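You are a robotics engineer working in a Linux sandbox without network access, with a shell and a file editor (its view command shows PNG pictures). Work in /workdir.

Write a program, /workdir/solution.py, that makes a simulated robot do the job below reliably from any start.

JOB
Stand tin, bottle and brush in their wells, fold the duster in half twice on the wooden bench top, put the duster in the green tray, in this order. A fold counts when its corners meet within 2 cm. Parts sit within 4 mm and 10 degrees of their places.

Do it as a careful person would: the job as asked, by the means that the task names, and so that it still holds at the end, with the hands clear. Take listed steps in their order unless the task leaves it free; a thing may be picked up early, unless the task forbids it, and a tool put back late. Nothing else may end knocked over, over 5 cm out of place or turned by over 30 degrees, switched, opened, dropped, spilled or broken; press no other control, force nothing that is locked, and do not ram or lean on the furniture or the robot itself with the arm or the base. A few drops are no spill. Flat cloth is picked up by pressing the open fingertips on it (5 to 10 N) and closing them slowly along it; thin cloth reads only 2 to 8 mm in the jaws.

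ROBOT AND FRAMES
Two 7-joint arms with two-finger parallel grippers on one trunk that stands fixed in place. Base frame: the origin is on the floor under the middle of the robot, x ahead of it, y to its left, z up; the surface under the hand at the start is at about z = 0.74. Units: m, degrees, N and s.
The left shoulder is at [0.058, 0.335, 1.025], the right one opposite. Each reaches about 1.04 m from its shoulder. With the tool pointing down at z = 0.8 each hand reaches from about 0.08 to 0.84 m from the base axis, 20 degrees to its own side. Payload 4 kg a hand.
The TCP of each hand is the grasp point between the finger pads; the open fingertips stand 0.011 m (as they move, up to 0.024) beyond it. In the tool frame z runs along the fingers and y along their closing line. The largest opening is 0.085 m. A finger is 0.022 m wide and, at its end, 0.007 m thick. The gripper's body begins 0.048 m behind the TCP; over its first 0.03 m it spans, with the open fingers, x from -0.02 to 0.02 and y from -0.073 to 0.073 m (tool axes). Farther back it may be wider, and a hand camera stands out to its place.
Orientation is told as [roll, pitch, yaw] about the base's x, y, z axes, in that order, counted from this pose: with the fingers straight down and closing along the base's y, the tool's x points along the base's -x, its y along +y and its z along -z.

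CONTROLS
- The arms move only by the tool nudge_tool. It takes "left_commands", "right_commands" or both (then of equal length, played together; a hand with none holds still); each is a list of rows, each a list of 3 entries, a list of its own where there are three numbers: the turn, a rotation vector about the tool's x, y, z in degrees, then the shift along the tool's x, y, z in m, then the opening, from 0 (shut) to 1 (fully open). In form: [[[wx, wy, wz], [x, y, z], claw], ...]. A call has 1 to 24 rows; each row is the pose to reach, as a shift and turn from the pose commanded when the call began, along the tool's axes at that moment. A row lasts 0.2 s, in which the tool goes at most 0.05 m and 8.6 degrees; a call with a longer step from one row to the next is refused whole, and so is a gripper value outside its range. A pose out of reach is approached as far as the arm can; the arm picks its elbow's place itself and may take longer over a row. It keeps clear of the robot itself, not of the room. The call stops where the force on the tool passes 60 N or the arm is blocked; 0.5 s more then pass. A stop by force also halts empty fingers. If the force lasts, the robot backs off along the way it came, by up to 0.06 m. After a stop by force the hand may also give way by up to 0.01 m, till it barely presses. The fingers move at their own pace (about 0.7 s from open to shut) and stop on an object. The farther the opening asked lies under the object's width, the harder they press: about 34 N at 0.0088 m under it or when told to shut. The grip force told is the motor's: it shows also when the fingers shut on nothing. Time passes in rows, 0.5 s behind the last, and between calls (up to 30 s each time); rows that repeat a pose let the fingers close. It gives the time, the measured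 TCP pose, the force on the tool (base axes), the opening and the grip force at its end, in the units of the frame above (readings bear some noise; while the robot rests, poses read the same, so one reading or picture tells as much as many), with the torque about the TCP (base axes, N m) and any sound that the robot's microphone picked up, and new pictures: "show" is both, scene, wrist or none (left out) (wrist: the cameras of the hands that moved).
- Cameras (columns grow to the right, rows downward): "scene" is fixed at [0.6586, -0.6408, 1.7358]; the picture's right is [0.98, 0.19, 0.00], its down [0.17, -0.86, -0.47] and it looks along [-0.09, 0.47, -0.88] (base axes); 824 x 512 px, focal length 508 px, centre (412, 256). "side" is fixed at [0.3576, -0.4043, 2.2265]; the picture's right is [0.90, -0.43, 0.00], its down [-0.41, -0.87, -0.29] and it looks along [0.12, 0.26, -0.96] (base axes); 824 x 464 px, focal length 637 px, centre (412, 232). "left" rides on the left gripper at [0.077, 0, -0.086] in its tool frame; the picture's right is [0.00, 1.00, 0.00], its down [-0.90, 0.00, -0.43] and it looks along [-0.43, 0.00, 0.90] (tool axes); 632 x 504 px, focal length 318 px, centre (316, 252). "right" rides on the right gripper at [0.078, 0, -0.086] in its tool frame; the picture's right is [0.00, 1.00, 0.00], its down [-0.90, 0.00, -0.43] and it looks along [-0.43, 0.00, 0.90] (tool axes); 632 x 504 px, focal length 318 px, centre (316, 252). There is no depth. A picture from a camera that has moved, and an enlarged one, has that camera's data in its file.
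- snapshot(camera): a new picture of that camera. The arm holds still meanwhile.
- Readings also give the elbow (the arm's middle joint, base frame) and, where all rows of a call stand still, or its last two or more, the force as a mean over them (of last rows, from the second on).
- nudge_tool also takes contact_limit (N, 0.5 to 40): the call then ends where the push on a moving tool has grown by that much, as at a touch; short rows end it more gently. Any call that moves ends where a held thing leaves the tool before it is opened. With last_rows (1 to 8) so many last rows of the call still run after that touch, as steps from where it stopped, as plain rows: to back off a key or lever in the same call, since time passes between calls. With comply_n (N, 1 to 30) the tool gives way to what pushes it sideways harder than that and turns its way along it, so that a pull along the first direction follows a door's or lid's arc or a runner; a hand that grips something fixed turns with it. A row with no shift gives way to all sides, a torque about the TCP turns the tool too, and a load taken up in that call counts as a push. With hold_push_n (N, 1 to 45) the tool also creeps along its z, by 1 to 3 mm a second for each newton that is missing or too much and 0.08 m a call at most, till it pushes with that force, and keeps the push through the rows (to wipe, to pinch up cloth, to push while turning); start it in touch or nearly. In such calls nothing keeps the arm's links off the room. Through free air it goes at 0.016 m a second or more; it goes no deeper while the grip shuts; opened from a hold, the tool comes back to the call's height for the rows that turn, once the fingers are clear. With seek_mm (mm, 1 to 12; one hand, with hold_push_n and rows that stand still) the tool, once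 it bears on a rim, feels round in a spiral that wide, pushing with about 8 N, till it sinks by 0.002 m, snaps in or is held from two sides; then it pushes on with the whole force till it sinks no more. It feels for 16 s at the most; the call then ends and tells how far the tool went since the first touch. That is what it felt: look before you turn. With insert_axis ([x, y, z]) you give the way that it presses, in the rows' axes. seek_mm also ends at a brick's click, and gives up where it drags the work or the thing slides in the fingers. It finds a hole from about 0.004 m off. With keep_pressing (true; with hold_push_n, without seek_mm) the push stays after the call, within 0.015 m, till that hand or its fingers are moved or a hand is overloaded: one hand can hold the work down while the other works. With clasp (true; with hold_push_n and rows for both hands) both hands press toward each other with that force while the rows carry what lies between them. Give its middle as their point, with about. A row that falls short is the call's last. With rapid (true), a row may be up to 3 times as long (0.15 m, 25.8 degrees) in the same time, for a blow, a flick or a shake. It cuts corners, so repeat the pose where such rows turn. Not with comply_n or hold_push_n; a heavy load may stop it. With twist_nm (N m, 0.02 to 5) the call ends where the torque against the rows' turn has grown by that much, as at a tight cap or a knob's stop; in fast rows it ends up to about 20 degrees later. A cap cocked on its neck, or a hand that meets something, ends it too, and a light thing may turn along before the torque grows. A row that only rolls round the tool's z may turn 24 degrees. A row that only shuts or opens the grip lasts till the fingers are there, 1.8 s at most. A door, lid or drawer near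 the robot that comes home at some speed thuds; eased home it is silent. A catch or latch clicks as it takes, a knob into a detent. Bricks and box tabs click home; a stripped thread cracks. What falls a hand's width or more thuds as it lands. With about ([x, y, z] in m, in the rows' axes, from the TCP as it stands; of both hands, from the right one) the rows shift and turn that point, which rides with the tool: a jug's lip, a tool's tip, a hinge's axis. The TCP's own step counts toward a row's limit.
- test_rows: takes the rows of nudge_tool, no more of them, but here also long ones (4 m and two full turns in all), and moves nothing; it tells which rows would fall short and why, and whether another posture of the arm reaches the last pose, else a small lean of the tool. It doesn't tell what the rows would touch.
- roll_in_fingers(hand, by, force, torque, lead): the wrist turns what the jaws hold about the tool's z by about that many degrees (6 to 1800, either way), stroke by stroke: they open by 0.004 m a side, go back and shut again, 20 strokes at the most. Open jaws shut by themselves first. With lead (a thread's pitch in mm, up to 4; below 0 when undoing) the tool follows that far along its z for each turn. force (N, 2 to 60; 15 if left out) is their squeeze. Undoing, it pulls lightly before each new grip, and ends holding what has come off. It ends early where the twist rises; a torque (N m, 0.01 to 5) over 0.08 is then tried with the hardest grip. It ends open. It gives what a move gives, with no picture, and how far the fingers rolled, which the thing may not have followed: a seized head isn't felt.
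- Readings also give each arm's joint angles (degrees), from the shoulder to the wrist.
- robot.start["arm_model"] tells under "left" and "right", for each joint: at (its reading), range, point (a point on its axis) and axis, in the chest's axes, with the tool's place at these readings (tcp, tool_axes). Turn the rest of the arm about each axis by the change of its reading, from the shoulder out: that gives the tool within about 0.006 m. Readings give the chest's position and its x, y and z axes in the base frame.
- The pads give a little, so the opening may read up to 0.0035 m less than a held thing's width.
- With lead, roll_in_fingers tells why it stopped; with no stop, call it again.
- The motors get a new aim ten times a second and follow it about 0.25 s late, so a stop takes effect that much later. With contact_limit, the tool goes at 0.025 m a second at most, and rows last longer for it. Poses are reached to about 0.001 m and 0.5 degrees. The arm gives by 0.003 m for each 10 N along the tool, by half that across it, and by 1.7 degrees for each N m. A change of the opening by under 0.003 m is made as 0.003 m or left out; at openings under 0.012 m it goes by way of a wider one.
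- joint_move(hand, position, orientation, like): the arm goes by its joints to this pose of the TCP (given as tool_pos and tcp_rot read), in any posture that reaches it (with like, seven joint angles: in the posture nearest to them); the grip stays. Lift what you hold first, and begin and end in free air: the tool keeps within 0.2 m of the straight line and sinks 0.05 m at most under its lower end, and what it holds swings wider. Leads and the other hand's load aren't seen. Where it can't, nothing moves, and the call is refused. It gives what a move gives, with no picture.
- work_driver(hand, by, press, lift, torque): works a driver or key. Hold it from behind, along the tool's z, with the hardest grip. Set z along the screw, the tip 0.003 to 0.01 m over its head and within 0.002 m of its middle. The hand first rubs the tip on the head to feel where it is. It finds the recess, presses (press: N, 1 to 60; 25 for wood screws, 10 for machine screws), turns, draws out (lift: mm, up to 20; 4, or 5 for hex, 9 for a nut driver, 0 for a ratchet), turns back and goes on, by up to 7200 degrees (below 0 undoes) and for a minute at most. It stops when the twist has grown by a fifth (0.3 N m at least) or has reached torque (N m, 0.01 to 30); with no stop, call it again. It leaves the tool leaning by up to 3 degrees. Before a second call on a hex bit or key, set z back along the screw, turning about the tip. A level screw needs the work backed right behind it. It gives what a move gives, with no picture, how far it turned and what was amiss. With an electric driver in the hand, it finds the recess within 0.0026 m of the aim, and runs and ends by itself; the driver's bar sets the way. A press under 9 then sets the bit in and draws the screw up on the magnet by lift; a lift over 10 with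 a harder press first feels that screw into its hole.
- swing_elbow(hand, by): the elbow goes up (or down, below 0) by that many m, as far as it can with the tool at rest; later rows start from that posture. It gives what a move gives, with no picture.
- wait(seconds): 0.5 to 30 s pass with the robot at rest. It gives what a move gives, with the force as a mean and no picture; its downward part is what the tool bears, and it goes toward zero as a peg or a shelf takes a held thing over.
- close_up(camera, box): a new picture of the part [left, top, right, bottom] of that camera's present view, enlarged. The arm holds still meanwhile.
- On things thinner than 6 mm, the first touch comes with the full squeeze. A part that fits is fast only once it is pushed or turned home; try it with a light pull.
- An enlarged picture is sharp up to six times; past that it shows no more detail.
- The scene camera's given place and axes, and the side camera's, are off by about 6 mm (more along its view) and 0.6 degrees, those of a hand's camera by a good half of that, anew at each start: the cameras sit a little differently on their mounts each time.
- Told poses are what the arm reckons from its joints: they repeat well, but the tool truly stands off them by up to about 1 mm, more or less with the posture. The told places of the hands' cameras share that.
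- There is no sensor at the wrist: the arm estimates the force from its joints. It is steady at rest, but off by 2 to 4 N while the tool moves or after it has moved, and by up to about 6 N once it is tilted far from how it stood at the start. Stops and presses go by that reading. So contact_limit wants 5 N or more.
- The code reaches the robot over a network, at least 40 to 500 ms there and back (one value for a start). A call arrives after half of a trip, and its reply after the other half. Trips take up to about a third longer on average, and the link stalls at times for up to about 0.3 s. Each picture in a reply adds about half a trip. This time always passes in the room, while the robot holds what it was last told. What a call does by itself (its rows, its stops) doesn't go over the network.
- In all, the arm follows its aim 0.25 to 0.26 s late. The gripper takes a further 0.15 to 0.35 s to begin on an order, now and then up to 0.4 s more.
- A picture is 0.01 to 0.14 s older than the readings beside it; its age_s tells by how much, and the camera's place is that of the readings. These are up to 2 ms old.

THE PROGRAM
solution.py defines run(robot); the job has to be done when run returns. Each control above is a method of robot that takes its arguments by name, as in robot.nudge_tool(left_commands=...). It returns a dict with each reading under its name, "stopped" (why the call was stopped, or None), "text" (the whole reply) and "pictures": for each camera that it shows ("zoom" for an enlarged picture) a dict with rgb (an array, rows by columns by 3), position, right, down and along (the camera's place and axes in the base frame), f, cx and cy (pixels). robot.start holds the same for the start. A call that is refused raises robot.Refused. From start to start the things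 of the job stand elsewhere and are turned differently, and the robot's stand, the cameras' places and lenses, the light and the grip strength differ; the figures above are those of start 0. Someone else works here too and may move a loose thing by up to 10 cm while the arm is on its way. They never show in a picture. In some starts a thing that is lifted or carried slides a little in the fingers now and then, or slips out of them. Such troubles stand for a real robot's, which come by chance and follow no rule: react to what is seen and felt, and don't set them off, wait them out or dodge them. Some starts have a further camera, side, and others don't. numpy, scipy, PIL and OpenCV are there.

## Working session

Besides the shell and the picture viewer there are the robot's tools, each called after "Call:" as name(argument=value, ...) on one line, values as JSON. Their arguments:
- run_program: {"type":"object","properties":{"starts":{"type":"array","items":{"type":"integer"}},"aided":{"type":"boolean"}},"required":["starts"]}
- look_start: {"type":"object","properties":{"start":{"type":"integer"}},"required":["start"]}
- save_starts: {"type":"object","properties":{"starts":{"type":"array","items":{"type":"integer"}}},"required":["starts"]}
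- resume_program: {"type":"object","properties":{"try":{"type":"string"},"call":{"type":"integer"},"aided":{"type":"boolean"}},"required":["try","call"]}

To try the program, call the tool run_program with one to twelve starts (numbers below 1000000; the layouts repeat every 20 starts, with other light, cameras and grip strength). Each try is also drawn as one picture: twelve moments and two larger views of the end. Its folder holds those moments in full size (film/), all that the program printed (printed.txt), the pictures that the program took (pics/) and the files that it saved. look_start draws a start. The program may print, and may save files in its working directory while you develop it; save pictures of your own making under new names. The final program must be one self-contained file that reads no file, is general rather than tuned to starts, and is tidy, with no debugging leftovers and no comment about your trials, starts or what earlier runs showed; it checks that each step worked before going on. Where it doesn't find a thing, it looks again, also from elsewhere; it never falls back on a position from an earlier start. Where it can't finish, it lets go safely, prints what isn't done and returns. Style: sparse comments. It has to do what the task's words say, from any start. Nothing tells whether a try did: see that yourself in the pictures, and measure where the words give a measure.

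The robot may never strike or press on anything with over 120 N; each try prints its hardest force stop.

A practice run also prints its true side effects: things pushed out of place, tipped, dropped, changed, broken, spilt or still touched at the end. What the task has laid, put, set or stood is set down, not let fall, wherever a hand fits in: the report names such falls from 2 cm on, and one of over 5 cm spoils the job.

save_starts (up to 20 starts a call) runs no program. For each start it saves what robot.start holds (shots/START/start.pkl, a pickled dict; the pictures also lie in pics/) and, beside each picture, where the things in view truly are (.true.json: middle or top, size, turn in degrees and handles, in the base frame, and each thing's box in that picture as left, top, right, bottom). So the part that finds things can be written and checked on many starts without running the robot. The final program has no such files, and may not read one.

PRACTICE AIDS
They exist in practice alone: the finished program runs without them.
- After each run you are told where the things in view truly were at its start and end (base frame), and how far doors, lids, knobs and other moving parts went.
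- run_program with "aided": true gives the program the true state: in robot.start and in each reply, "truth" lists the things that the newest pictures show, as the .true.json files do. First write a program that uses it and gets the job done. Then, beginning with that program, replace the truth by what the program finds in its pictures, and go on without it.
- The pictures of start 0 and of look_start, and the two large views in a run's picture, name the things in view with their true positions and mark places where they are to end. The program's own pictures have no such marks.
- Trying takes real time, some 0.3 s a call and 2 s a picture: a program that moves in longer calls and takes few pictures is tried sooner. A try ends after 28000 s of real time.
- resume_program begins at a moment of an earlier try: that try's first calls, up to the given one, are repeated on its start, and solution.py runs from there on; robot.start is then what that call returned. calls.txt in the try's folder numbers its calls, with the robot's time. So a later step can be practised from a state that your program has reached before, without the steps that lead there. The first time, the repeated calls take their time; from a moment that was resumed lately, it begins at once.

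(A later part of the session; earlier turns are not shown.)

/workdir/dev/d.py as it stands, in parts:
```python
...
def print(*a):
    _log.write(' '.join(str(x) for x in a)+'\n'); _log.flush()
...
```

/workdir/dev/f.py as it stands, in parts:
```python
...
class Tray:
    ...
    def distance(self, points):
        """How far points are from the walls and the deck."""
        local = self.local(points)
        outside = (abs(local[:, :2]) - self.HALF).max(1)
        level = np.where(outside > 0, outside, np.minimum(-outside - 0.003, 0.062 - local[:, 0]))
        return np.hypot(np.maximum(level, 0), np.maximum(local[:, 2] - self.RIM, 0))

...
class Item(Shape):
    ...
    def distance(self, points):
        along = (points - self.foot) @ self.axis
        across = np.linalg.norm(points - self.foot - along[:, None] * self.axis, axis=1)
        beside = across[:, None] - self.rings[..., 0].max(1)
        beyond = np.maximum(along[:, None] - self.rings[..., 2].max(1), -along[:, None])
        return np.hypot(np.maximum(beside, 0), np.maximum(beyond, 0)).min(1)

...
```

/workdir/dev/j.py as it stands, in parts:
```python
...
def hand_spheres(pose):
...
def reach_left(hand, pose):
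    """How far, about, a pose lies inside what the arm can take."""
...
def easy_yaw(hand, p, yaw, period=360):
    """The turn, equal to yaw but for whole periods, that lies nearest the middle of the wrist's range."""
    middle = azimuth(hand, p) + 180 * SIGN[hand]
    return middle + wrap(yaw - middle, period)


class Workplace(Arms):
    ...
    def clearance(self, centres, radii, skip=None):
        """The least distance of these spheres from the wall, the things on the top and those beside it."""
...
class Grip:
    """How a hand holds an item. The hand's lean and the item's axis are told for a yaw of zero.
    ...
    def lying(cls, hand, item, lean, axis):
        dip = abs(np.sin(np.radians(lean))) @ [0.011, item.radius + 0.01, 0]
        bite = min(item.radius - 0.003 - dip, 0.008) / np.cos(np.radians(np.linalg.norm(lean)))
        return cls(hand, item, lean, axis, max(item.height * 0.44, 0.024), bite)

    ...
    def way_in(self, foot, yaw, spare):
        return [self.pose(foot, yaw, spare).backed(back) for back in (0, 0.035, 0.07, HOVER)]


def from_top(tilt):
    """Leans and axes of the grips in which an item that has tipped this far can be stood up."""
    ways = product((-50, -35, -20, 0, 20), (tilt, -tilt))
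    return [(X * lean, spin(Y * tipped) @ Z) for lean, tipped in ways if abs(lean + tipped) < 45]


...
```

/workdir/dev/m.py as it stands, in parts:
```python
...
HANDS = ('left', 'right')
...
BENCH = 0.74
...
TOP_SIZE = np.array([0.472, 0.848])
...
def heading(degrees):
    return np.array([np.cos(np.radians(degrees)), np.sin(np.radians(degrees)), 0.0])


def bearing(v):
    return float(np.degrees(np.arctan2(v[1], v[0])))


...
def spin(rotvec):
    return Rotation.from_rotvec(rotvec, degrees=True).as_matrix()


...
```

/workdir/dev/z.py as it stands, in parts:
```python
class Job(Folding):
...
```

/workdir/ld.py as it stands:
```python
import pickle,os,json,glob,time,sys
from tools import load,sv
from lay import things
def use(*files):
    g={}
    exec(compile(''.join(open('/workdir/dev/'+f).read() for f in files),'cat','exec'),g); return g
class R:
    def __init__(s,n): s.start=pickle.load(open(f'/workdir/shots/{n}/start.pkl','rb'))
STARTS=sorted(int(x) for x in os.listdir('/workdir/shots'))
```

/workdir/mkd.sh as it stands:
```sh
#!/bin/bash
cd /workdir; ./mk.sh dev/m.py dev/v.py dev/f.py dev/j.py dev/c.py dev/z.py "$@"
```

Call:
resume_program(try="044_start246", call=15, aided=true)

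```text
start 246: the program ran to its end; ended at 235 s after 124 calls; force stops 0; side effects: none; picture: runs/046_start246/film.png
truly, at the start (base frame, m): green tray middle [0.604, -0.266, 0.752], turned 81.0 degrees; polish tin middle [0.722, 0.236, 0.758], turned 105.0 degrees; oil bottle middle [0.44, 0.272, 0.789], turned -83.0 degrees; track brush middle [0.608, 0.289, 0.783], turned 14.0 degrees; duster middle [0.54, 0.06, 0.742], its own corners [[0.365, 0.199, 0.741], [0.398, -0.111, 0.741], [0.715, -0.076, 0.742], [0.679, 0.22, 0.741]], 98% lying open; wooden bench top top [0.562, -0.025, 0.74], turned 90.0 degrees; green tray top [0.598, -0.306, 0.744], turned 81.0 degrees; guide block middle [0.545, 0.455, 0.751], turned -90.0 degrees; guide block middle [0.615, 0.455, 0.751], turned -90.0 degrees; sash stile middle [0.615, 0.53, 0.8], turned -180.0 degrees; sash roller middle [0.52, 0.54, 0.758], turned -90.0 degrees; rivet carton middle [0.56, -0.51, 0.748], turned 0.0 degrees
truly, at the end (base frame, m): green tray middle [0.606, -0.265, 0.752], turned 81.0 degrees; polish tin middle [0.461, -0.14, 0.758], turned 104.0 degrees; oil bottle middle [0.44, 0.272, 0.789], turned -83.0 degrees; track brush middle [0.608, 0.289, 0.783], turned 14.0 degrees; duster middle [0.54, 0.06, 0.742], its own corners [[0.365, 0.199, 0.741], [0.398, -0.111, 0.741], [0.715, -0.076, 0.742], [0.679, 0.22, 0.741]], 98% lying open; wooden bench top top [0.562, -0.025, 0.74], turned 90.0 degrees; green tray top [0.599, -0.304, 0.744], turned 81.0 degrees; roller carton middle [0.425, -0.51, 0.75], turned 0.0 degrees; brown card box right front ear middle [0.402, -0.681, 0.741], turned to -0.0 degrees (shut 90.0, open 0.0); brown card box inner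 wall middle [0.515, -0.621, 0.741], turned to -0.0 degrees (shut 90.0, open 0.0); brown card box wall top middle [0.515, -0.65, 0.741], turned to -0.0 degrees (shut 90.0, open 0.0); rivet carton middle [0.56, -0.51, 0.748], turned 0.0 degrees; brown card box front wall middle [0.515, -0.68, 0.741], turned to -0.0 degrees (shut 90.0, open 0.0); brown card box right side middle [0.402, -0.798, 0.741], turned to 0.0 degrees (shut 90.0, open 0.0); brown card box middle [0.515, -0.798, 0.741], turned -180.0 degrees
truly, parts that move: brown card box right front ear turns from 90 (shut) to 0 (open) degrees: -0 at the start, -0 to -0 on the way, -0 at the end; brown card box inner wall turns from 90 (shut) to 0 (open) degrees: -0 at the start, -0 to -0 on the way, -0 at the end; brown card box wall top turns from 90 (shut) to 0 (open) degrees: -0 at the start, -0 to -0 on the way, -0 at the end; brown card box front wall turns from 90 (shut) to 0 (open) degrees: -0 at the start, -0 to -0 on the way, -0 at the end; brown card box right side turns from 90 (shut) to 0 (open) degrees: 0 at the start, 0 to 0 on the way, 0 at the end; brown card box left front ear turns from 90 (shut) to 0 (open) degrees: -0 at the start, -0 to -0 on the way, -0 at the end
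```

```bash
cd /workdir && cat runs/046_start246/log.txt | cut -c1-200; ./mkd.sh dev/d.py
```

```text
54s tin take False right [0. 0.] -135 LYING
68s tin take True left [-20.  -0.] 155 LYING
73s tin let go NOT SEATED w60.5 inhand[ -4.5  -0.1 114.4] tilt39 z-4 well[ 2. -1.]
84s tin take True left [-20.  -0.] 153 LYING
89s tin let go NOT SEATED w60.5 inhand[ -3.5   0.1 113.8] tilt39 z-3 well[ 2. -1.]
99s tin take True left [-20.  -0.] 152 LYING
103s tin let go NOT SEATED w60.5 inhand[ -4.1  -0.  114.9] tilt38 z-3 well[ 2. -1.]
114s tin take True left [-20.  -0.] 151 LYING
118s tin let go NOT SEATED w60.7 inhand[ -5.6  -0.6 114.5] tilt38 z-3 well[ 3. -1.]
128s tin take True left [-20.  -0.] 152 LYING
133s tin let go NOT SEATED w60.7 inhand[ -3.2  -0.4 113.7] tilt38 z-3 well[ 2. -1.]
145s tin take True left [-20.  -0.] 151 LYING
149s tin let go NOT SEATED w60.7 inhand[ -3.4   0.1 114.1] tilt37 z-3 well[ 3. -1.]
160s tin take True left [-20.  -0.] 151 LYING
164s tin let go NOT SEATED w60.5 inhand[ -3.6  -1.4 114.6] tilt37 z-3 well[ 3. -1.]
173s tin take True left [-20.  -0.] 151 LYING
178s tin let go NOT SEATED w60.0 inhand[ -2.6  -0.1 114.3] tilt36 z-3 well[ 3. -1.]
187s tin take True left [-20.  -0.] 151 LYING
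192s tin let go NOT SEATED w60.7 inhand[ -2.7   0.2 113. ] tilt36 z-3 well[ 3. -1.]
211s tin take True right [0. 0.] -30 LYING
225s tin let go NOT SEATED w59.5 inhand[  3.6   0.7 118. ] tilt0 z0 well[-222.   34.]
235s tin take False left [0. 0.] 146 
Traceback (most recent call last):
  File "solution.py", line 1405, in run
    a.begin(); a.stand(a.items[0]); print('end')
               ~~~~~~~^^^^^^^^^^^^
  File "solution.py", line 999, in stand
    raise Trouble(f'the {item.name} does not stand in its well')
<run_path>.Trouble: the tin does not stand in its well
```

```bash
cd /workdir && sed -n 28,50p runs/046_start246/calls.txt | tr '\n' ';'; cat > t27.py <<'E'
from ld import *
import numpy as np
g=use('m.py','v.py','f.py','j.py','c.py','z.py'); globals().update(g)
np.set_printoptions(precision=0,suppress=True,linewidth=200)
a=Job(R(6)); b=np.array([.562,-.025]); a.low,a.high=b-TOP_SIZE/2,b+TOP_SIZE/2
a.tray=Tray(.604,-.266,81); it=a.items[0]
it.axis=spin(np.cross(Z,heading(-25))*39)@Z; it.foot=np.array([.684,-.177,BENCH+.032])-it.axis*it.height/2
for hand in HANDS:
  for lean,axis in from_top(it.tilt):
    grip=Grip.lying(hand,it,lean,axis); yaw=easy_yaw(hand,it.foot,-25-bearing(axis)); poses=grip.way_in(it.foot,yaw,.01)
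    c,r=hand_spheres(poses[0])
    print(hand,lean[0],np.sign(axis[0]),round(yaw),'reach %.3f clear %.3f tray %.3f'%(min(reach_left(hand,p) for p in poses),a.clearance(*map(np.concatenate,zip(*map(hand_spheres,poses))),it),(a.tray.distance(c)-r).min()))
E
python3 t27.py
```

```text
28 51.6 s snapshot;29 53.7 s nudge_tool;30 59.3 s nudge_tool;31 60.2 s nudge_tool;32 60.4 s snapshot;33 62.7 s nudge_tool;34 62.9 s snapshot;35 65.4 s nudge_tool;36 68.1 s nudge_tool;37 70.7 s nudge_tool;38 71.8 s nudge_tool;39 73.0 s nudge_tool;40 73.2 s snapshot;41 76.0 s nudge_tool;42 76.1 s snapshot;43 78.6 s nudge_tool;44 78.8 s snapshot;45 81.6 s nudge_tool;46 84.0 s nudge_tool;47 86.4 s nudge_tool;48 87.7 s nudge_tool;49 88.9 s nudge_tool;50 89.0 s snapshot;left -50.0 1.0 -25 reach -0.407 clear -0.221 tray -0.001
left -35.0 1.0 -25 reach -0.334 clear -0.151 tray 0.002
left -20.0 1.0 -25 reach -0.246 clear -0.065 tray 0.005
left 0.0 1.0 -25 reach -0.112 clear 0.035 tray 0.007
left 0.0 -1.0 155 reach -0.112 clear -0.002 tray 0.007
left 20.0 -1.0 155 reach -0.246 clear -0.065 tray 0.005
right -50.0 1.0 -25 reach -0.201 clear -0.221 tray -0.001
right -35.0 1.0 -25 reach -0.137 clear -0.151 tray 0.002
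right -20.0 1.0 -25 reach -0.062 clear -0.065 tray 0.005
right 0.0 1.0 -25 reach -0.012 clear 0.035 tray 0.007
right 0.0 -1.0 -205 reach 0.032 clear -0.002 tray 0.007
right 20.0 -1.0 -205 reach -0.062 clear -0.065 tray 0.005
```

```bash
cd /workdir && sed -i 's/for lean, tipped in ways if abs(lean + tipped) < 45\]/for lean, tipped in ways if -62 < lean + tipped < 45]/' dev/j.py && ./mkd.sh dev/d.py && python3 t22.py 2>&1 | tail -5
```

```text
    a.packet_way=pw; c=a.fold_again(cl,True); out.append(a.bad); a.bad=0
                       ~~~~~~~~~~~~^^^^^^^^^
  File "cat", line 1240, in fold_again
  File "cat", line 638, in repose
AttributeError: 'R' object has no attribute 'Refused'
```

```bash
cd /workdir && sed -i 's/^class R:/class R:\n    Refused=ValueError/' ld.py && python3 t22.py 2>&1 | tail -3 | cut -c1-200
```

```text
  File "cat", line 639, in repose
  File "cat", line 85, in call
AttributeError: 'R' object has no attribute 'joint_move'
```

Call:
run_program(starts=[300,301,302,303,304,305,306,307,309,313,314,317], aided=true)

```text
start 300: the program ran to its end; ended at 162 s after 86 calls; force stops 0; side effects: none; picture: runs/047_start300/film.png
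truly, at the start (base frame, m): green tray middle [0.648, -0.282, 0.752], turned 2.0 degrees; polish tin middle [0.59, 0.267, 0.758], turned 67.0 degrees; oil bottle middle [0.762, 0.12, 0.789], turned -82.0 degrees; track brush middle [0.734, 0.186, 0.783], turned 8.0 degrees; duster middle [0.59, 0.01, 0.742], its own corners [[0.415, 0.15, 0.741], [0.448, -0.161, 0.741], [0.765, -0.126, 0.742], [0.729, 0.17, 0.741]], 98% lying open; wooden bench top top [0.612, -0.075, 0.74], turned 90.0 degrees; green tray top [0.608, -0.283, 0.744], turned 2.0 degrees; guide block middle [0.595, 0.405, 0.751], turned -90.0 degrees; guide block middle [0.665, 0.405, 0.751], turned -90.0 degrees; roller carton middle [0.475, -0.56, 0.75], turned 0.0 degrees; sash stile middle [0.665, 0.48, 0.8], turned -180.0 degrees; rivet carton middle [0.61, -0.56, 0.748], turned 0.0 degrees; sash roller middle [0.57, 0.49, 0.758], turned -90.0 degrees
truly, at the end (base frame, m): green tray middle [0.649, -0.282, 0.752], turned 2.0 degrees; polish tin middle [0.754, -0.339, 0.762], turned 68.0 degrees; oil bottle middle [0.751, -0.268, 0.793], turned -80.0 degrees; track brush middle [0.749, -0.207, 0.787], turned -80.0 degrees; duster middle [0.558, 0.126, 0.745], its own corners [[0.496, 0.243, 0.743], [0.538, 0.192, 0.741], [0.541, 0.198, 0.742], [0.508, 0.243, 0.741]], 32% lying open; wooden bench top top [0.612, -0.075, 0.74], turned 90.0 degrees; green tray top [0.609, -0.283, 0.744], turned 2.0 degrees; roller carton middle [0.475, -0.56, 0.75], turned 0.0 degrees; brown card box right front ear middle [0.452, -0.731, 0.741], turned to -0.0 degrees (shut 90.0, open 0.0); brown card box inner wall middle [0.565, -0.67, 0.741], turned to -0.0 degrees (shut 90.0, open 0.0); rivet carton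 middle [0.61, -0.56, 0.748], turned 0.0 degrees; brown card box wall top middle [0.565, -0.7, 0.741], turned to -0.0 degrees (shut 90.0, open 0.0); brown card box front wall middle [0.565, -0.73, 0.741], turned to -0.0 degrees (shut 90.0, open 0.0); brown card box right side middle [0.452, -0.848, 0.741], turned to 0.0 degrees (shut 90.0, open 0.0); guide block middle [0.595, 0.405, 0.751], turned -90.0 degrees; guide block middle [0.665, 0.405, 0.751], turned -90.0 degrees
truly, parts that move: brown card box inner wall turns from 90 (shut) to 0 (open) degrees: -0 at the start, -0 to -0 on the way, -0 at the end; brown card box left front ear turns from 90 (shut) to 0 (open) degrees: -0 at the start, -0 to -0 on the way, -0 at the end; brown card box wall top turns from 90 (shut) to 0 (open) degrees: -0 at the start, -0 to -0 on the way, -0 at the end; brown card box right front ear turns from 90 (shut) to 0 (open) degrees: -0 at the start, -0 to -0 on the way, -0 at the end; brown card box front wall turns from 90 (shut) to 0 (open) degrees: -0 at the start, -0 to -0 on the way, -0 at the end; brown card box right side turns from 90 (shut) to 0 (open) degrees: 0 at the start, 0 to 0 on the way, 0 at the end

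start 301: the program ran to its end; ended at 239 s after 125 calls; force stops 0; side effects: none; picture: runs/047_start301/film.png
truly, at the start (base frame, m): green tray middle [0.468, -0.291, 0.752], turned -12.0 degrees; polish tin middle [0.59, 0.321, 0.758], turned 74.0 degrees; oil bottle middle [0.46, 0.262, 0.789], turned 43.0 degrees; track brush middle [0.657, 0.092, 0.783], turned 143.0 degrees; duster middle [0.44, 0.06, 0.742], its own corners [[0.265, 0.199, 0.741], [0.298, -0.111, 0.741], [0.615, -0.076, 0.742], [0.579, 0.22, 0.741]], 98% lying open; wooden bench top top [0.462, -0.025, 0.74], turned 90.0 degrees; green tray top [0.429, -0.283, 0.744], turned -12.0 degrees; guide block middle [0.515, 0.455, 0.751], turned -90.0 degrees; guide block middle [0.445, 0.455, 0.751], turned -90.0 degrees; sash stile middle [0.515, 0.53, 0.8], turned -180.0 degrees; rivet carton middle [0.46, -0.51, 0.748], turned 0.0 degrees; roller carton middle [0.325, -0.51, 0.75], turned 0.0 degrees; sash roller middle [0.42, 0.54, 0.758], turned -90.0 degrees
truly, at the end (base frame, m): green tray middle [0.469, -0.29, 0.752], turned -12.0 degrees; polish tin middle [0.556, -0.372, 0.762], turned 74.0 degrees; oil bottle middle [0.57, -0.3, 0.793], turned 48.0 degrees; track brush middle [0.583, -0.242, 0.787], turned 69.0 degrees; duster middle [0.424, -0.275, 0.748], its own corners [[0.343, -0.206, 0.745], [0.369, -0.187, 0.745], [0.373, -0.177, 0.746], [0.38, -0.179, 0.749]], 28% lying open; wooden bench top top [0.462, -0.025, 0.74], turned 90.0 degrees; green tray top [0.429, -0.282, 0.744], turned -12.0 degrees; dust seal middle [0.34, 0.625, 0.752], turned -90.0 degrees; sash roller middle [0.42, 0.54, 0.758], turned -90.0 degrees; sash roller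 middle [0.42, 0.625, 0.758], turned -90.0 degrees; sash stile middle [0.515, 0.53, 0.8], turned -180.0 degrees; sash stile middle [0.515, 0.615, 0.8], turned -180.0 degrees; guide block middle [0.445, 0.455, 0.751], turned -90.0 degrees; guide block middle [0.515, 0.455, 0.751], turned -90.0 degrees; roller rail middle [0.305, 0.825, 0.762], turned -90.0 degrees; roller carton middle [0.325, -0.51, 0.75], turned 0.0 degrees
truly, parts that move: brown card box inner wall turns from 90 (shut) to 0 (open) degrees: -0 at the start, -0 to -0 on the way, -0 at the end; brown card box right front ear turns from 90 (shut) to 0 (open) degrees: -0 at the start, -0 to -0 on the way, -0 at the end; brown card box right side turns from 90 (shut) to 0 (open) degrees: 0 at the start, 0 to 0 on the way, 0 at the end

start 302: the program ran to its end; ended at 198 s after 106 calls; force stops 0; side effects: none; picture: runs/047_start302/film.png
truly, at the start (base frame, m): green tray middle [0.455, -0.293, 0.752], turned 175.0 degrees; polish tin middle [0.625, 0.127, 0.758], turned 172.0 degrees; oil bottle middle [0.592, 0.285, 0.789], turned 160.0 degrees; track brush middle [0.447, 0.225, 0.783], turned -116.0 degrees; duster middle [0.44, 0.01, 0.742], its own corners [[0.265, 0.149, 0.741], [0.298, -0.161, 0.741], [0.615, -0.126, 0.742], [0.58, 0.169, 0.741]], 98% lying open; wooden bench top top [0.461, -0.075, 0.74], turned 90.0 degrees; green tray top [0.495, -0.297, 0.744], turned 175.0 degrees; rivet carton middle [0.46, -0.56, 0.748], turned 0.0 degrees; guide block middle [0.445, 0.405, 0.751], turned -90.0 degrees; roller carton middle [0.325, -0.56, 0.75], turned 0.0 degrees; guide block middle [0.515, 0.405, 0.751], turned -90.0 degrees; sash stile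 middle [0.515, 0.48, 0.8], turned -180.0 degrees
truly, at the end (base frame, m): green tray middle [0.456, -0.292, 0.752], turned 174.0 degrees; polish tin middle [0.361, -0.221, 0.762], turned -135.0 degrees; oil bottle middle [0.354, -0.292, 0.793], turned -169.0 degrees; track brush middle [0.348, -0.352, 0.787], turned -115.0 degrees; duster middle [0.488, -0.293, 0.748], its own corners [[0.413, -0.215, 0.75], [0.418, -0.215, 0.745], [0.415, -0.212, 0.747], [0.421, -0.212, 0.749]], 27% lying open; wooden bench top top [0.461, -0.075, 0.74], turned 90.0 degrees; green tray top [0.496, -0.296, 0.744], turned 174.0 degrees; dust seal middle [0.34, 0.575, 0.752], turned -90.0 degrees; sash roller middle [0.42, 0.575, 0.758], turned -90.0 degrees; sash roller middle [0.42, 0.49, 0.758], turned -90.0 degrees; sash stile middle [0.515, 0.565, 0.8], turned -180.0 degrees; sash stile middle [0.515, 0.48, 0.8], turned -180.0 degrees; guide block middle [0.445, 0.405, 0.751], turned -90.0 degrees; roller rail middle [0.305, 0.775, 0.762], turned -90.0 degrees; guide block middle [0.515, 0.405, 0.751], turned -90.0 degrees; rivet carton middle [0.46, -0.56, 0.748], turned 0.0 degrees
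truly, parts that move: brown card box inner wall turns from 90 (shut) to 0 (open) degrees: -0 at the start, -0 to -0 on the way, -0 at the end; brown card box wall top turns from 90 (shut) to 0 (open) degrees: -0 at the start, -0 to -0 on the way, -0 at the end; brown card box right front ear turns from 90 (shut) to 0 (open) degrees: -0 at the start, -0 to -0 on the way, -0 at the end; brown card box front wall turns from 90 (shut) to 0 (open) degrees: -0 at the start, -0 to -0 on the way, -0 at the end; brown card box left front ear turns from 90 (shut) to 0 (open) degrees: -0 at the start, -0 to -0 on the way, -0 at the end; brown card box right side turns from 90 (shut) to 0 (open) degrees: 0 at the start, 0 to 0 on the way, 0 at the end

start 303: the program ran to its end; ended at 232 s after 126 calls; force stops 0; side effects: none; picture: runs/047_start303/film.png
truly, at the start (base frame, m): green tray middle [0.577, -0.295, 0.752], turned -12.0 degrees; polish tin middle [0.646, 0.282, 0.758], turned -115.0 degrees; oil bottle middle [0.731, 0.179, 0.789], turned 66.0 degrees; track brush middle [0.555, 0.29, 0.783], turned -34.0 degrees; duster middle [0.511, 0.077, 0.742], its own corners [[0.344, 0.225, 0.741], [0.361, -0.087, 0.741], [0.679, -0.067, 0.742], [0.658, 0.23, 0.741]], 98% lying open; wooden bench top top [0.562, -0.025, 0.74], turned 90.0 degrees; green tray top [0.538, -0.286, 0.744], turned -12.0 degrees; guide block middle [0.545, 0.455, 0.751], turned -90.0 degrees; guide block middle [0.615, 0.455, 0.751], turned -90.0 degrees; roller carton middle [0.425, -0.51, 0.75], turned 0.0 degrees; rivet carton middle [0.56, -0.51, 0.748], turned 0.0 degrees; sash stile middle [0.615, 0.53, 0.8], turned -180.0 degrees; sash roller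 middle [0.52, 0.54, 0.758], turned -90.0 degrees
truly, at the end (base frame, m): green tray middle [0.574, -0.293, 0.752], turned -11.0 degrees; polish tin middle [0.661, -0.373, 0.762], turned -118.0 degrees; oil bottle middle [0.676, -0.302, 0.793], turned 61.0 degrees; track brush middle [0.688, -0.245, 0.787], turned -144.0 degrees; duster middle [0.532, -0.28, 0.747], its own corners [[0.471, -0.191, 0.75], [0.473, -0.195, 0.745], [0.476, -0.189, 0.746], [0.477, -0.19, 0.749]], 26% lying open; wooden bench top top [0.562, -0.025, 0.74], turned 90.0 degrees; green tray top [0.535, -0.285, 0.744], turned -11.0 degrees; dust seal middle [0.44, 0.625, 0.752], turned -90.0 degrees; sash roller middle [0.52, 0.54, 0.758], turned -90.0 degrees; guide block middle [0.545, 0.455, 0.751], turned -90.0 degrees; sash stile middle [0.615, 0.53, 0.8], turned -180.0 degrees; sash stile middle [0.615, 0.615, 0.8], turned -180.0 degrees; guide block middle [0.615, 0.455, 0.751], turned -90.0 degrees; roller carton middle [0.425, -0.51, 0.75], turned 0.0 degrees; rivet carton middle [0.56, -0.51, 0.748], turned 0.0 degrees
truly, parts that move: brown card box inner wall turns from 90 (shut) to 0 (open) degrees: -0 at the start, -0 to -0 on the way, -0 at the end; brown card box wall top turns from 90 (shut) to 0 (open) degrees: -0 at the start, -0 to -0 on the way, -0 at the end; brown card box front wall turns from 90 (shut) to 0 (open) degrees: -0 at the start, -0 to -0 on the way, -0 at the end; brown card box left front ear turns from 90 (shut) to 0 (open) degrees: -0 at the start, -0 to -0 on the way, -0 at the end

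start 304: the program ran to its end; ended at 166 s after 85 calls; force stops 0; side effects: none; picture: runs/047_start304/film.png
truly, at the start (base frame, m): green tray middle [0.568, -0.292, 0.752], turned -13.0 degrees; polish tin middle [0.636, 0.297, 0.758], turned 44.0 degrees; oil bottle middle [0.748, 0.117, 0.789], turned 124.0 degrees; track brush middle [0.395, 0.236, 0.783], turned -50.0 degrees; duster middle [0.54, 0.06, 0.742], its own corners [[0.365, 0.199, 0.741], [0.398, -0.111, 0.741], [0.715, -0.076, 0.742], [0.68, 0.219, 0.741]], 98% lying open; wooden bench top top [0.561, -0.025, 0.74], turned 90.0 degrees; green tray top [0.529, -0.283, 0.744], turned -13.0 degrees; rivet carton middle [0.56, -0.51, 0.748], turned 0.0 degrees; roller carton middle [0.425, -0.51, 0.75], turned 0.0 degrees; guide block middle [0.545, 0.455, 0.751], turned -90.0 degrees; guide block middle [0.615, 0.455, 0.751], turned -90.0 degrees; sash stile middle [0.615, 0.53, 0.8], turned -180.0 degrees
truly, at the end (base frame, m): green tray middle [0.569, -0.291, 0.752], turned -13.0 degrees; polish tin middle [0.655, -0.374, 0.762], turned 42.0 degrees; oil bottle middle [0.671, -0.304, 0.793], turned 125.0 degrees; track brush middle [0.684, -0.245, 0.787], turned -56.0 degrees; duster middle [0.534, 0.088, 0.746], its own corners [[0.497, 0.21, 0.742], [0.523, 0.163, 0.741], [0.516, 0.169, 0.741], [0.504, 0.204, 0.741]], 29% lying open; wooden bench top top [0.561, -0.025, 0.74], turned 90.0 degrees; green tray top [0.53, -0.283, 0.744], turned -13.0 degrees; roller carton middle [0.425, -0.51, 0.75], turned 0.0 degrees; brown card box right front ear middle [0.402, -0.681, 0.741], turned to -0.0 degrees (shut 90.0, open 0.0); brown card box inner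 wall middle [0.515, -0.621, 0.741], turned to -0.0 degrees (shut 90.0, open 0.0); brown card box wall top middle [0.515, -0.65, 0.741], turned to -0.0 degrees (shut 90.0, open 0.0); rivet carton middle [0.56, -0.51, 0.748], turned 0.0 degrees; brown card box front wall middle [0.515, -0.68, 0.741], turned to -0.0 degrees (shut 90.0, open 0.0); brown card box right side middle [0.402, -0.798, 0.741], turned to 0.0 degrees (shut 90.0, open 0.0); brown card box middle [0.515, -0.798, 0.741], turned 180.0 degrees; brown card box left front ear middle [0.628, -0.681, 0.741], turned to -0.0 degrees (shut 90.0, open 0.0)
truly, parts that move: brown card box inner wall turns from 90 (shut) to 0 (open) degrees: -0 at the start, -0 to -0 on the way, -0 at the end; brown card box left front ear turns from 90 (shut) to 0 (open) degrees: -0 at the start, -0 to -0 on the way, -0 at the end; brown card box wall top turns from 90 (shut) to 0 (open) degrees: -0 at the start, -0 to -0 on the way, -0 at the end; brown card box front wall turns from 90 (shut) to 0 (open) degrees: -0 at the start, -0 to -0 on the way, -0 at the end; brown card box right front ear turns from 90 (shut) to 0 (open) degrees: -0 at the start, -0 to -0 on the way, -0 at the end; brown card box right side turns from 90 (shut) to 0 (open) degrees: 0 at the start, 0 to 0 on the way, 0 at the end

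start 305: the program ran to its end; ended at 277 s after 124 calls; force stops 0; side effects: none; picture: runs/047_start305/film.png
truly, at the start (base frame, m): green tray middle [0.556, -0.173, 0.752], turned -87.0 degrees; polish tin middle [0.538, 0.388, 0.759], turned 87.0 degrees; oil bottle middle [0.658, 0.427, 0.789], turned 164.0 degrees; track brush middle [0.648, 0.346, 0.783], turned -78.0 degrees; duster middle [0.446, 0.209, 0.742], its own corners [[0.263, 0.336, 0.741], [0.317, 0.027, 0.741], [0.631, 0.085, 0.742], [0.577, 0.377, 0.741]], 98% lying open; wooden bench top top [0.461, 0.075, 0.74], turned 90.0 degrees; green tray top [0.554, -0.133, 0.744], turned -87.0 degrees; guide block middle [0.515, 0.555, 0.751], turned -90.0 degrees; guide block middle [0.445, 0.555, 0.751], turned -90.0 degrees; sash stile middle [0.515, 0.63, 0.8], turned -180.0 degrees; sash roller middle [0.42, 0.64, 0.758], turned -90.0 degrees; sash stile middle [0.515, 0.715, 0.8], turned -180.0 degrees
truly, at the end (base frame, m): green tray middle [0.555, -0.174, 0.752], turned -87.0 degrees; polish tin middle [0.499, -0.28, 0.762], turned 85.0 degrees; oil bottle middle [0.571, -0.275, 0.793], turned 164.0 degrees; track brush middle [0.631, -0.273, 0.787], turned 27.0 degrees; duster middle [0.549, -0.117, 0.748], its own corners [[0.467, -0.045, 0.75], [0.472, -0.053, 0.745], [0.474, -0.041, 0.747], [0.476, -0.04, 0.749]], 26% lying open; wooden bench top top [0.461, 0.075, 0.74], turned 90.0 degrees; green tray top [0.553, -0.134, 0.744], turned -87.0 degrees; guide block middle [0.445, 0.555, 0.751], turned -90.0 degrees; sash roller middle [0.42, 0.64, 0.758], turned -90.0 degrees; sash stile middle [0.515, 0.63, 0.8], turned -180.0 degrees; dust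 seal middle [0.34, 0.725, 0.752], turned -90.0 degrees; guide block middle [0.515, 0.555, 0.751], turned -90.0 degrees; sash roller middle [0.42, 0.725, 0.758], turned -90.0 degrees; sash stile middle [0.515, 0.715, 0.8], turned -180.0 degrees; rivet carton middle [0.46, -0.41, 0.748], turned 0.0 degrees; roller rail middle [0.305, 0.925, 0.762], turned -90.0 degrees
truly, parts that move: brown card box inner wall turns from 90 (shut) to 0 (open) degrees: -0 at the start, -0 to -0 on the way, -0 at the end; brown card box left front ear turns from 90 (shut) to 0 (open) degrees: -0 at the start, -0 to -0 on the way, -0 at the end

start 306: the program ran to its end; ended at 196 s after 102 calls; force stops 0; side effects: none; picture: runs/047_start306/film.png
truly, at the start (base frame, m): green tray middle [0.604, -0.266, 0.752], turned 81.0 degrees; polish tin middle [0.722, 0.236, 0.758], turned 105.0 degrees; oil bottle middle [0.44, 0.272, 0.789], turned -83.0 degrees; track brush middle [0.608, 0.289, 0.783], turned 14.0 degrees; duster middle [0.54, 0.06, 0.742], its own corners [[0.365, 0.199, 0.741], [0.398, -0.111, 0.741], [0.715, -0.076, 0.742], [0.679, 0.22, 0.741]], 98% lying open; wooden bench top top [0.562, -0.025, 0.74], turned 90.0 degrees; green tray top [0.598, -0.306, 0.744], turned 81.0 degrees; guide block middle [0.545, 0.455, 0.751], turned -90.0 degrees; guide block middle [0.615, 0.455, 0.751], turned -90.0 degrees; sash stile middle [0.615, 0.53, 0.8], turned -180.0 degrees; sash roller middle [0.52, 0.54, 0.758], turned -90.0 degrees
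truly, at the end (base frame, m): green tray middle [0.605, -0.266, 0.752], turned 81.0 degrees; polish tin middle [0.684, -0.176, 0.762], turned 108.0 degrees; oil bottle middle [0.613, -0.164, 0.793], turned -104.0 degrees; track brush middle [0.554, -0.154, 0.787], turned -6.0 degrees; duster middle [0.605, -0.311, 0.749], its own corners [[0.511, -0.366, 0.748], [0.532, -0.366, 0.745], [0.505, -0.359, 0.745], [0.504, -0.349, 0.747]], 26% lying open; wooden bench top top [0.562, -0.025, 0.74], turned 90.0 degrees; green tray top [0.599, -0.305, 0.744], turned 81.0 degrees; dust seal middle [0.44, 0.625, 0.752], turned -90.0 degrees; sash roller middle [0.52, 0.54, 0.758], turned -90.0 degrees; guide block middle [0.545, 0.455, 0.751], turned -90.0 degrees; sash stile middle [0.615, 0.53, 0.8], turned -180.0 degrees; sash stile middle [0.615, 0.615, 0.8], turned -180.0 degrees; guide block middle [0.615, 0.455, 0.751], turned -90.0 degrees; rivet carton middle [0.56, -0.51, 0.748], turned 0.0 degrees; roller carton middle [0.425, -0.51, 0.75], turned 0.0 degrees
truly, parts that move: brown card box right front ear turns from 90 (shut) to 0 (open) degrees: -0 at the start, -0 to -0 on the way, -0 at the end; brown card box inner wall turns from 90 (shut) to 0 (open) degrees: -0 at the start, -0 to -0 on the way, -0 at the end; brown card box wall top turns from 90 (shut) to 0 (open) degrees: -0 at the start, -0 to -0 on the way, -0 at the end; brown card box front wall turns from 90 (shut) to 0 (open) degrees: -0 at the start, -0 to -0 on the way, -0 at the end; brown card box right side turns from 90 (shut) to 0 (open) degrees: 0 at the start, 0 to 0 on the way, 0 at the end; brown card box left front ear turns from 90 (shut) to 0 (open) degrees: -0 at the start, -0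 to -0 on the way, -0 at the end

start 307: the program ran to its end; ended at 310 s after 142 calls; force stops 0; side effects: none; picture: runs/047_start307/film.png
truly, at the start (base frame, m): green tray middle [0.504, -0.207, 0.752], turned 28.0 degrees; polish tin middle [0.669, 0.391, 0.758], turned -16.0 degrees; oil bottle middle [0.511, 0.344, 0.789], turned 26.0 degrees; track brush middle [0.587, 0.393, 0.783], turned -108.0 degrees; duster middle [0.49, 0.16, 0.742], its own corners [[0.315, 0.299, 0.741], [0.348, -0.011, 0.741], [0.665, 0.024, 0.742], [0.63, 0.319, 0.741]], 98% lying open; wooden bench top top [0.511, 0.075, 0.74], turned 90.0 degrees; green tray top [0.469, -0.226, 0.744], turned 28.0 degrees; guide block middle [0.495, 0.555, 0.751], turned -90.0 degrees; guide block middle [0.565, 0.555, 0.751], turned -90.0 degrees; sash stile middle [0.565, 0.63, 0.8], turned -180.0 degrees; sash roller middle [0.47, 0.64, 0.758], turned -90.0 degrees; sash stile middle [0.565, 0.715, 0.8], turned -180.0 degrees; rivet carton middle [0.51, -0.41, 0.748], turned 0.0 degrees; roller carton middle [0.375, -0.41, 0.75], turned 0.0 degrees; sash roller middle [0.47, 0.725, 0.758], turned -90.0 degrees
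truly, at the end (base frame, m): green tray middle [0.504, -0.207, 0.752], turned 28.0 degrees; polish tin middle [0.624, -0.214, 0.762], turned -16.0 degrees; oil bottle middle [0.589, -0.15, 0.793], turned 29.0 degrees; track brush middle [0.56, -0.097, 0.787], turned 157.0 degrees; duster middle [0.481, 0.143, 0.743], its own corners [[0.394, 0.29, 0.741], [0.424, -0.021, 0.742], [0.422, -0.016, 0.741], [0.423, 0.302, 0.741]], 49% lying open; wooden bench top top [0.511, 0.075, 0.74], turned 90.0 degrees; green tray top [0.469, -0.226, 0.744], turned 28.0 degrees; brown card box right front ear middle [0.352, -0.581, 0.741], turned to -0.0 degrees (shut 90.0, open 0.0); roller carton middle [0.375, -0.41, 0.75], turned 0.0 degrees; brown card box wall top middle [0.465, -0.55, 0.741], turned to -0.0 degrees (shut 90.0, open 0.0); brown card box inner wall middle [0.465, -0.521, 0.741], turned to -0.0 degrees (shut 90.0, open 0.0); brown card box front wall middle [0.465, -0.58, 0.741], turned to -0.0 degrees (shut 90.0, open 0.0); brown card box right side middle [0.352, -0.698, 0.741], turned to 0.0 degrees (shut 90.0, open 0.0); brown card box middle [0.465, -0.698, 0.741], turned 180.0 degrees; rivet carton middle [0.51, -0.41, 0.748], turned 0.0 degrees; brown card box left front ear middle [0.578, -0.581, 0.741], turned to -0.0 degrees (shut 90.0, open 0.0)
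truly, parts that move: brown card box right front ear turns from 90 (shut) to 0 (open) degrees: -0 at the start, -0 to -0 on the way, -0 at the end; brown card box wall top turns from 90 (shut) to 0 (open) degrees: -0 at the start, -0 to -0 on the way, -0 at the end; brown card box front wall turns from 90 (shut) to 0 (open) degrees: -0 at the start, -0 to -0 on the way, -0 at the end; brown card box inner wall turns from 90 (shut) to 0 (open) degrees: -0 at the start, -0 to -0 on the way, -0 at the end; brown card box right side turns from 90 (shut) to 0 (open) degrees: 0 at the start, 0 to 0 on the way, 0 at the end; brown card box left front ear turns from 90 (shut) to 0 (open) degrees: -0 at the start, -0 to -0 on the way, -0 at the end; brown card box right back ear turns from 90 (shut) to 0 (open) degrees: 0 at the start, 0 to 0 on the way, 0 at the end

start 309: the program ran to its end; ended at 224 s after 118 calls; force stops 0; side effects: none; picture: runs/047_start309/film.png
truly, at the start (base frame, m): green tray middle [0.503, -0.374, 0.752], turned 17.0 degrees; polish tin middle [0.578, 0.279, 0.758], turned -29.0 degrees; oil bottle middle [0.584, 0.155, 0.789], turned -88.0 degrees; track brush middle [0.673, 0.169, 0.783], turned -168.0 degrees; duster middle [0.49, -0.04, 0.742], its own corners [[0.315, 0.099, 0.741], [0.348, -0.211, 0.741], [0.665, -0.176, 0.742], [0.629, 0.12, 0.741]], 98% lying open; wooden bench top top [0.512, -0.125, 0.74], turned 90.0 degrees; green tray top [0.465, -0.386, 0.744], turned 17.0 degrees; guide block middle [0.565, 0.355, 0.751], turned -90.0 degrees; guide block middle [0.495, 0.355, 0.751], turned -90.0 degrees; rivet carton middle [0.51, -0.61, 0.748], turned 0.0 degrees; sash stile middle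 [0.565, 0.43, 0.8], turned -180.0 degrees; roller carton middle [0.375, -0.61, 0.75], turned 0.0 degrees; sash roller middle [0.47, 0.44, 0.758], turned -90.0 degrees
truly, at the end (base frame, m): green tray middle [0.501, -0.373, 0.752], turned 18.0 degrees; polish tin middle [0.618, -0.4, 0.762], turned -26.0 degrees; oil bottle middle [0.595, -0.332, 0.793], turned -81.0 degrees; track brush middle [0.577, -0.275, 0.787], turned 89.0 degrees; duster middle [0.465, -0.382, 0.747], its own corners [[0.37, -0.328, 0.75], [0.374, -0.333, 0.745], [0.376, -0.324, 0.746], [0.378, -0.324, 0.749]], 27% lying open; wooden bench top top [0.512, -0.125, 0.74], turned 90.0 degrees; green tray top [0.463, -0.386, 0.744], turned 18.0 degrees; dust seal middle [0.39, 0.525, 0.752], turned -90.0 degrees; sash roller middle [0.47, 0.525, 0.758], turned -90.0 degrees; roller rail middle [0.355, 0.725, 0.762], turned -90.0 degrees; sash roller middle [0.47, 0.44, 0.758], turned -90.0 degrees; sash stile middle [0.565, 0.515, 0.8], turned -180.0 degrees; sash stile middle [0.565, 0.43, 0.8], turned -180.0 degrees; guide block middle [0.495, 0.355, 0.751], turned -90.0 degrees; guide block middle [0.565, 0.355, 0.751], turned -90.0 degrees; roller carton middle [0.375, -0.61, 0.75], turned 0.0 degrees
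truly, parts that move: brown card box inner wall turns from 90 (shut) to 0 (open) degrees: -0 at the start, -0 to -0 on the way, -0 at the end; brown card box right front ear turns from 90 (shut) to 0 (open) degrees: -0 at the start, -0 to -0 on the way, -0 at the end; brown card box wall top turns from 90 (shut) to 0 (open) degrees: -0 at the start, -0 to -0 on the way, -0 at the end; brown card box front wall turns from 90 (shut) to 0 (open) degrees: -0 at the start, -0 to -0 on the way, -0 at the end; brown card box left front ear turns from 90 (shut) to 0 (open) degrees: -0 at the start, -0 to -0 on the way, -0 at the end

start 313: the program ran to its end; ended at 120 s after 76 calls; force stops 0; side effects: kb rivets was pushed out of place; picture: runs/047_start313/film.png
truly, at the start (base frame, m): green tray middle [0.567, -0.299, 0.752], turned 78.0 degrees; polish tin middle [0.674, 0.293, 0.758], turned 12.0 degrees; oil bottle middle [0.547, 0.247, 0.79], turned -115.0 degrees; track brush middle [0.611, 0.325, 0.783], turned -131.0 degrees; duster middle [0.528, 0.087, 0.742], its own corners [[0.355, 0.224, 0.741], [0.388, -0.082, 0.741], [0.701, -0.049, 0.742], [0.669, 0.243, 0.741]], 96% lying open; wooden bench top top [0.562, -0.025, 0.74], turned 90.0 degrees; green tray top [0.559, -0.338, 0.744], turned 78.0 degrees; guide block middle [0.545, 0.455, 0.751], turned -90.0 degrees; guide block middle [0.615, 0.455, 0.751], turned -90.0 degrees; sash stile middle [0.615, 0.53, 0.8], turned -180.0 degrees; sash roller middle [0.52, 0.54, 0.758], turned -90.0 degrees; sash stile middle [0.615, 0.615, 0.8], turned -180.0 degrees; sash roller middle [0.52, 0.625, 0.758], turned -90.0 degrees; dust seal middle [0.44, 0.625, 0.752],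 turned -90.0 degrees
truly, at the end (base frame, m): green tray middle [0.584, -0.436, 0.752], turned 101.0 degrees; polish tin middle [0.624, -0.323, 0.762], turned -75.0 degrees; oil bottle middle [0.553, -0.337, 0.793], turned -107.0 degrees; track brush middle [0.496, -0.349, 0.787], turned -176.0 degrees; duster middle [0.509, -0.038, 0.746], its own corners [[0.515, 0.148, 0.741], [0.325, -0.085, 0.741], [0.631, -0.165, 0.742], [0.635, -0.067, 0.741]], 58% lying open; wooden bench top top [0.562, -0.025, 0.74], turned 90.0 degrees; green tray top [0.591, -0.475, 0.744], turned 101.0 degrees; dust seal middle [0.44, 0.625, 0.752], turned -90.0 degrees; sash roller middle [0.52, 0.54, 0.758], turned -90.0 degrees; sash roller middle [0.52, 0.625, 0.758], turned -90.0 degrees; guide block middle [0.545, 0.455, 0.751], turned -90.0 degrees; sash stile middle [0.615, 0.53, 0.8], turned -180.0 degrees; sash stile middle [0.615, 0.615, 0.8], turned -180.0 degrees; roller rail middle [0.405, 0.825, 0.762], turned -90.0 degrees; guide block middle [0.615, 0.455, 0.751], turned -90.0 degrees
truly, parts that move: brown card box right front ear turns from 90 (shut) to 0 (open) degrees: -0 at the start, -0 to -0 on the way, 0 at the end; brown card box inner wall turns from 90 (shut) to 0 (open) degrees: -0 at the start, -0 to -0 on the way, -0 at the end; brown card box wall top turns from 90 (shut) to 0 (open) degrees: -0 at the start, -0 to -0 on the way, -0 at the end; brown card box front wall turns from 90 (shut) to 0 (open) degrees: -0 at the start, -0 to -0 on the way, -0 at the end; brown card box right side turns from 90 (shut) to 0 (open) degrees: 0 at the start, 0 to 0 on the way, -0 at the end; brown card box left front ear turns from 90 (shut) to 0 (open) degrees: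 -0 at the start, -0 to -0 on the way, 0 at the end

start 314: the program ran to its end; ended at 199 s after 103 calls; force stops 0; side effects: none; picture: runs/047_start314/film.png
truly, at the start (base frame, m): green tray middle [0.497, -0.319, 0.752], turned 3.0 degrees; polish tin middle [0.57, 0.221, 0.758], turned 159.0 degrees; oil bottle middle [0.461, 0.241, 0.789], turned 170.0 degrees; track brush middle [0.637, 0.117, 0.783], turned 143.0 degrees; duster middle [0.42, 0.019, 0.742], its own corners [[0.246, 0.16, 0.741], [0.278, -0.152, 0.741], [0.594, -0.118, 0.742], [0.56, 0.178, 0.741]], 98% lying open; wooden bench top top [0.462, -0.075, 0.74], turned 90.0 degrees; green tray top [0.457, -0.321, 0.744], turned 3.0 degrees; guide block middle [0.515, 0.405, 0.751], turned -90.0 degrees; guide block middle [0.445, 0.405, 0.751], turned -90.0 degrees; sash stile middle [0.515, 0.48, 0.8], turned -180.0 degrees; rivet carton middle [0.46, -0.56, 0.748], turned 0.0 degrees; roller carton middle [0.325, -0.56, 0.75], turned 0.0 degrees
truly, at the end (base frame, m): green tray middle [0.498, -0.318, 0.752], turned 4.0 degrees; polish tin middle [0.604, -0.373, 0.762], turned 168.0 degrees; oil bottle middle [0.6, -0.301, 0.793], turned 168.0 degrees; track brush middle [0.595, -0.241, 0.787], turned 94.0 degrees; duster middle [0.454, -0.314, 0.748], its own corners [[0.372, -0.242, 0.75], [0.379, -0.242, 0.745], [0.381, -0.238, 0.746], [0.382, -0.238, 0.749]], 26% lying open; wooden bench top top [0.462, -0.075, 0.74], turned 90.0 degrees; green tray top [0.458, -0.32, 0.744], turned 4.0 degrees; dust seal middle [0.34, 0.575, 0.752], turned -90.0 degrees; sash roller middle [0.42, 0.575, 0.758], turned -90.0 degrees; sash roller middle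 [0.42, 0.49, 0.758], turned -90.0 degrees; sash stile middle [0.515, 0.565, 0.8], turned -180.0 degrees; sash stile middle [0.515, 0.48, 0.8], turned -180.0 degrees; guide block middle [0.445, 0.405, 0.751], turned -90.0 degrees; roller rail middle [0.305, 0.775, 0.762], turned -90.0 degrees; guide block middle [0.515, 0.405, 0.751], turned -90.0 degrees; rivet carton middle [0.46, -0.56, 0.748], turned 0.0 degrees
truly, parts that move: brown card box inner wall turns from 90 (shut) to 0 (open) degrees: -0 at the start, -0 to -0 on the way, -0 at the end; brown card box wall top turns from 90 (shut) to 0 (open) degrees: -0 at the start, -0 to -0 on the way, -0 at the end; brown card box right front ear turns from 90 (shut) to 0 (open) degrees: -0 at the start, -0 to -0 on the way, -0 at the end; brown card box front wall turns from 90 (shut) to 0 (open) degrees: -0 at the start, -0 to -0 on the way, -0 at the end; brown card box left front ear turns from 90 (shut) to 0 (open) degrees: -0 at the start, -0 to -0 on the way, -0 at the end; brown card box right side turns from 90 (shut) to 0 (open) degrees: 0 at the start, 0 to 0 on the way, 0 at the end

start 317: the program ran to its end; ended at 208 s after 108 calls; force stops 0; side effects: none; picture: runs/047_start317/film.png
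truly, at the start (base frame, m): green tray middle [0.533, -0.279, 0.752], turned -21.0 degrees; polish tin middle [0.544, 0.279, 0.758], turned 126.0 degrees; oil bottle middle [0.742, 0.243, 0.789], turned -64.0 degrees; track brush middle [0.638, 0.269, 0.783], turned 138.0 degrees; duster middle [0.54, 0.06, 0.742], its own corners [[0.365, 0.199, 0.741], [0.398, -0.111, 0.741], [0.715, -0.076, 0.742], [0.68, 0.219, 0.741]], 98% lying open; wooden bench top top [0.561, -0.025, 0.74], turned 90.0 degrees; green tray top [0.496, -0.265, 0.744], turned -21.0 degrees; guide block middle [0.545, 0.455, 0.751], turned -90.0 degrees
truly, at the end (base frame, m): green tray middle [0.526, -0.273, 0.752], turned -20.0 degrees; polish tin middle [0.6, -0.366, 0.762], turned 132.0 degrees; oil bottle middle [0.625, -0.299, 0.793], turned -61.0 degrees; track brush middle [0.646, -0.242, 0.787], turned 24.0 degrees; duster middle [0.485, -0.25, 0.747], its own corners [[0.435, -0.153, 0.75], [0.44, -0.155, 0.745], [0.441, -0.153, 0.747], [0.441, -0.153, 0.749]], 27% lying open; wooden bench top top [0.561, -0.025, 0.74], turned 90.0 degrees; green tray top [0.488, -0.26, 0.744], turned -20.0 degrees; dust seal middle [0.44, 0.625, 0.752], turned -90.0 degrees; sash roller middle [0.52, 0.54, 0.758], turned -90.0 degrees; sash roller middle [0.52, 0.625, 0.758], turned -90.0 degrees; guide block middle [0.545, 0.455, 0.751], turned -90.0 degrees; sash stile middle [0.615, 0.53, 0.8], turned -180.0 degrees; sash stile middle [0.615, 0.615, 0.8], turned -180.0 degrees; guide block middle [0.615, 0.455, 0.751], turned -90.0 degrees; roller carton middle [0.425, -0.51, 0.75], turned 0.0 degrees; rivet carton middle [0.56, -0.51, 0.748], turned 0.0 degrees
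truly, parts that move: brown card box inner wall turns from 90 (shut) to 0 (open) degrees: -0 at the start, -0 to -0 on the way, -0 at the end; brown card box wall top turns from 90 (shut) to 0 (open) degrees: -0 at the start, -0 to -0 on the way, -0 at the end; brown card box front wall turns from 90 (shut) to 0 (open) degrees: -0 at the start, -0 to -0 on the way, -0 at the end; brown card box left front ear turns from 90 (shut) to 0 (open) degrees: -0 at the start, -0 to -0 on the way, -0 at the end; brown card box right front ear turns from 90 (shut) to 0 (open) degrees: -0 at the start, -0 to -0 on the way, -0 at the end; brown card box right side turns from 90 (shut) to 0 (open) degrees: 0 at the start, 0 to 0 on the way, 0 at the end
```

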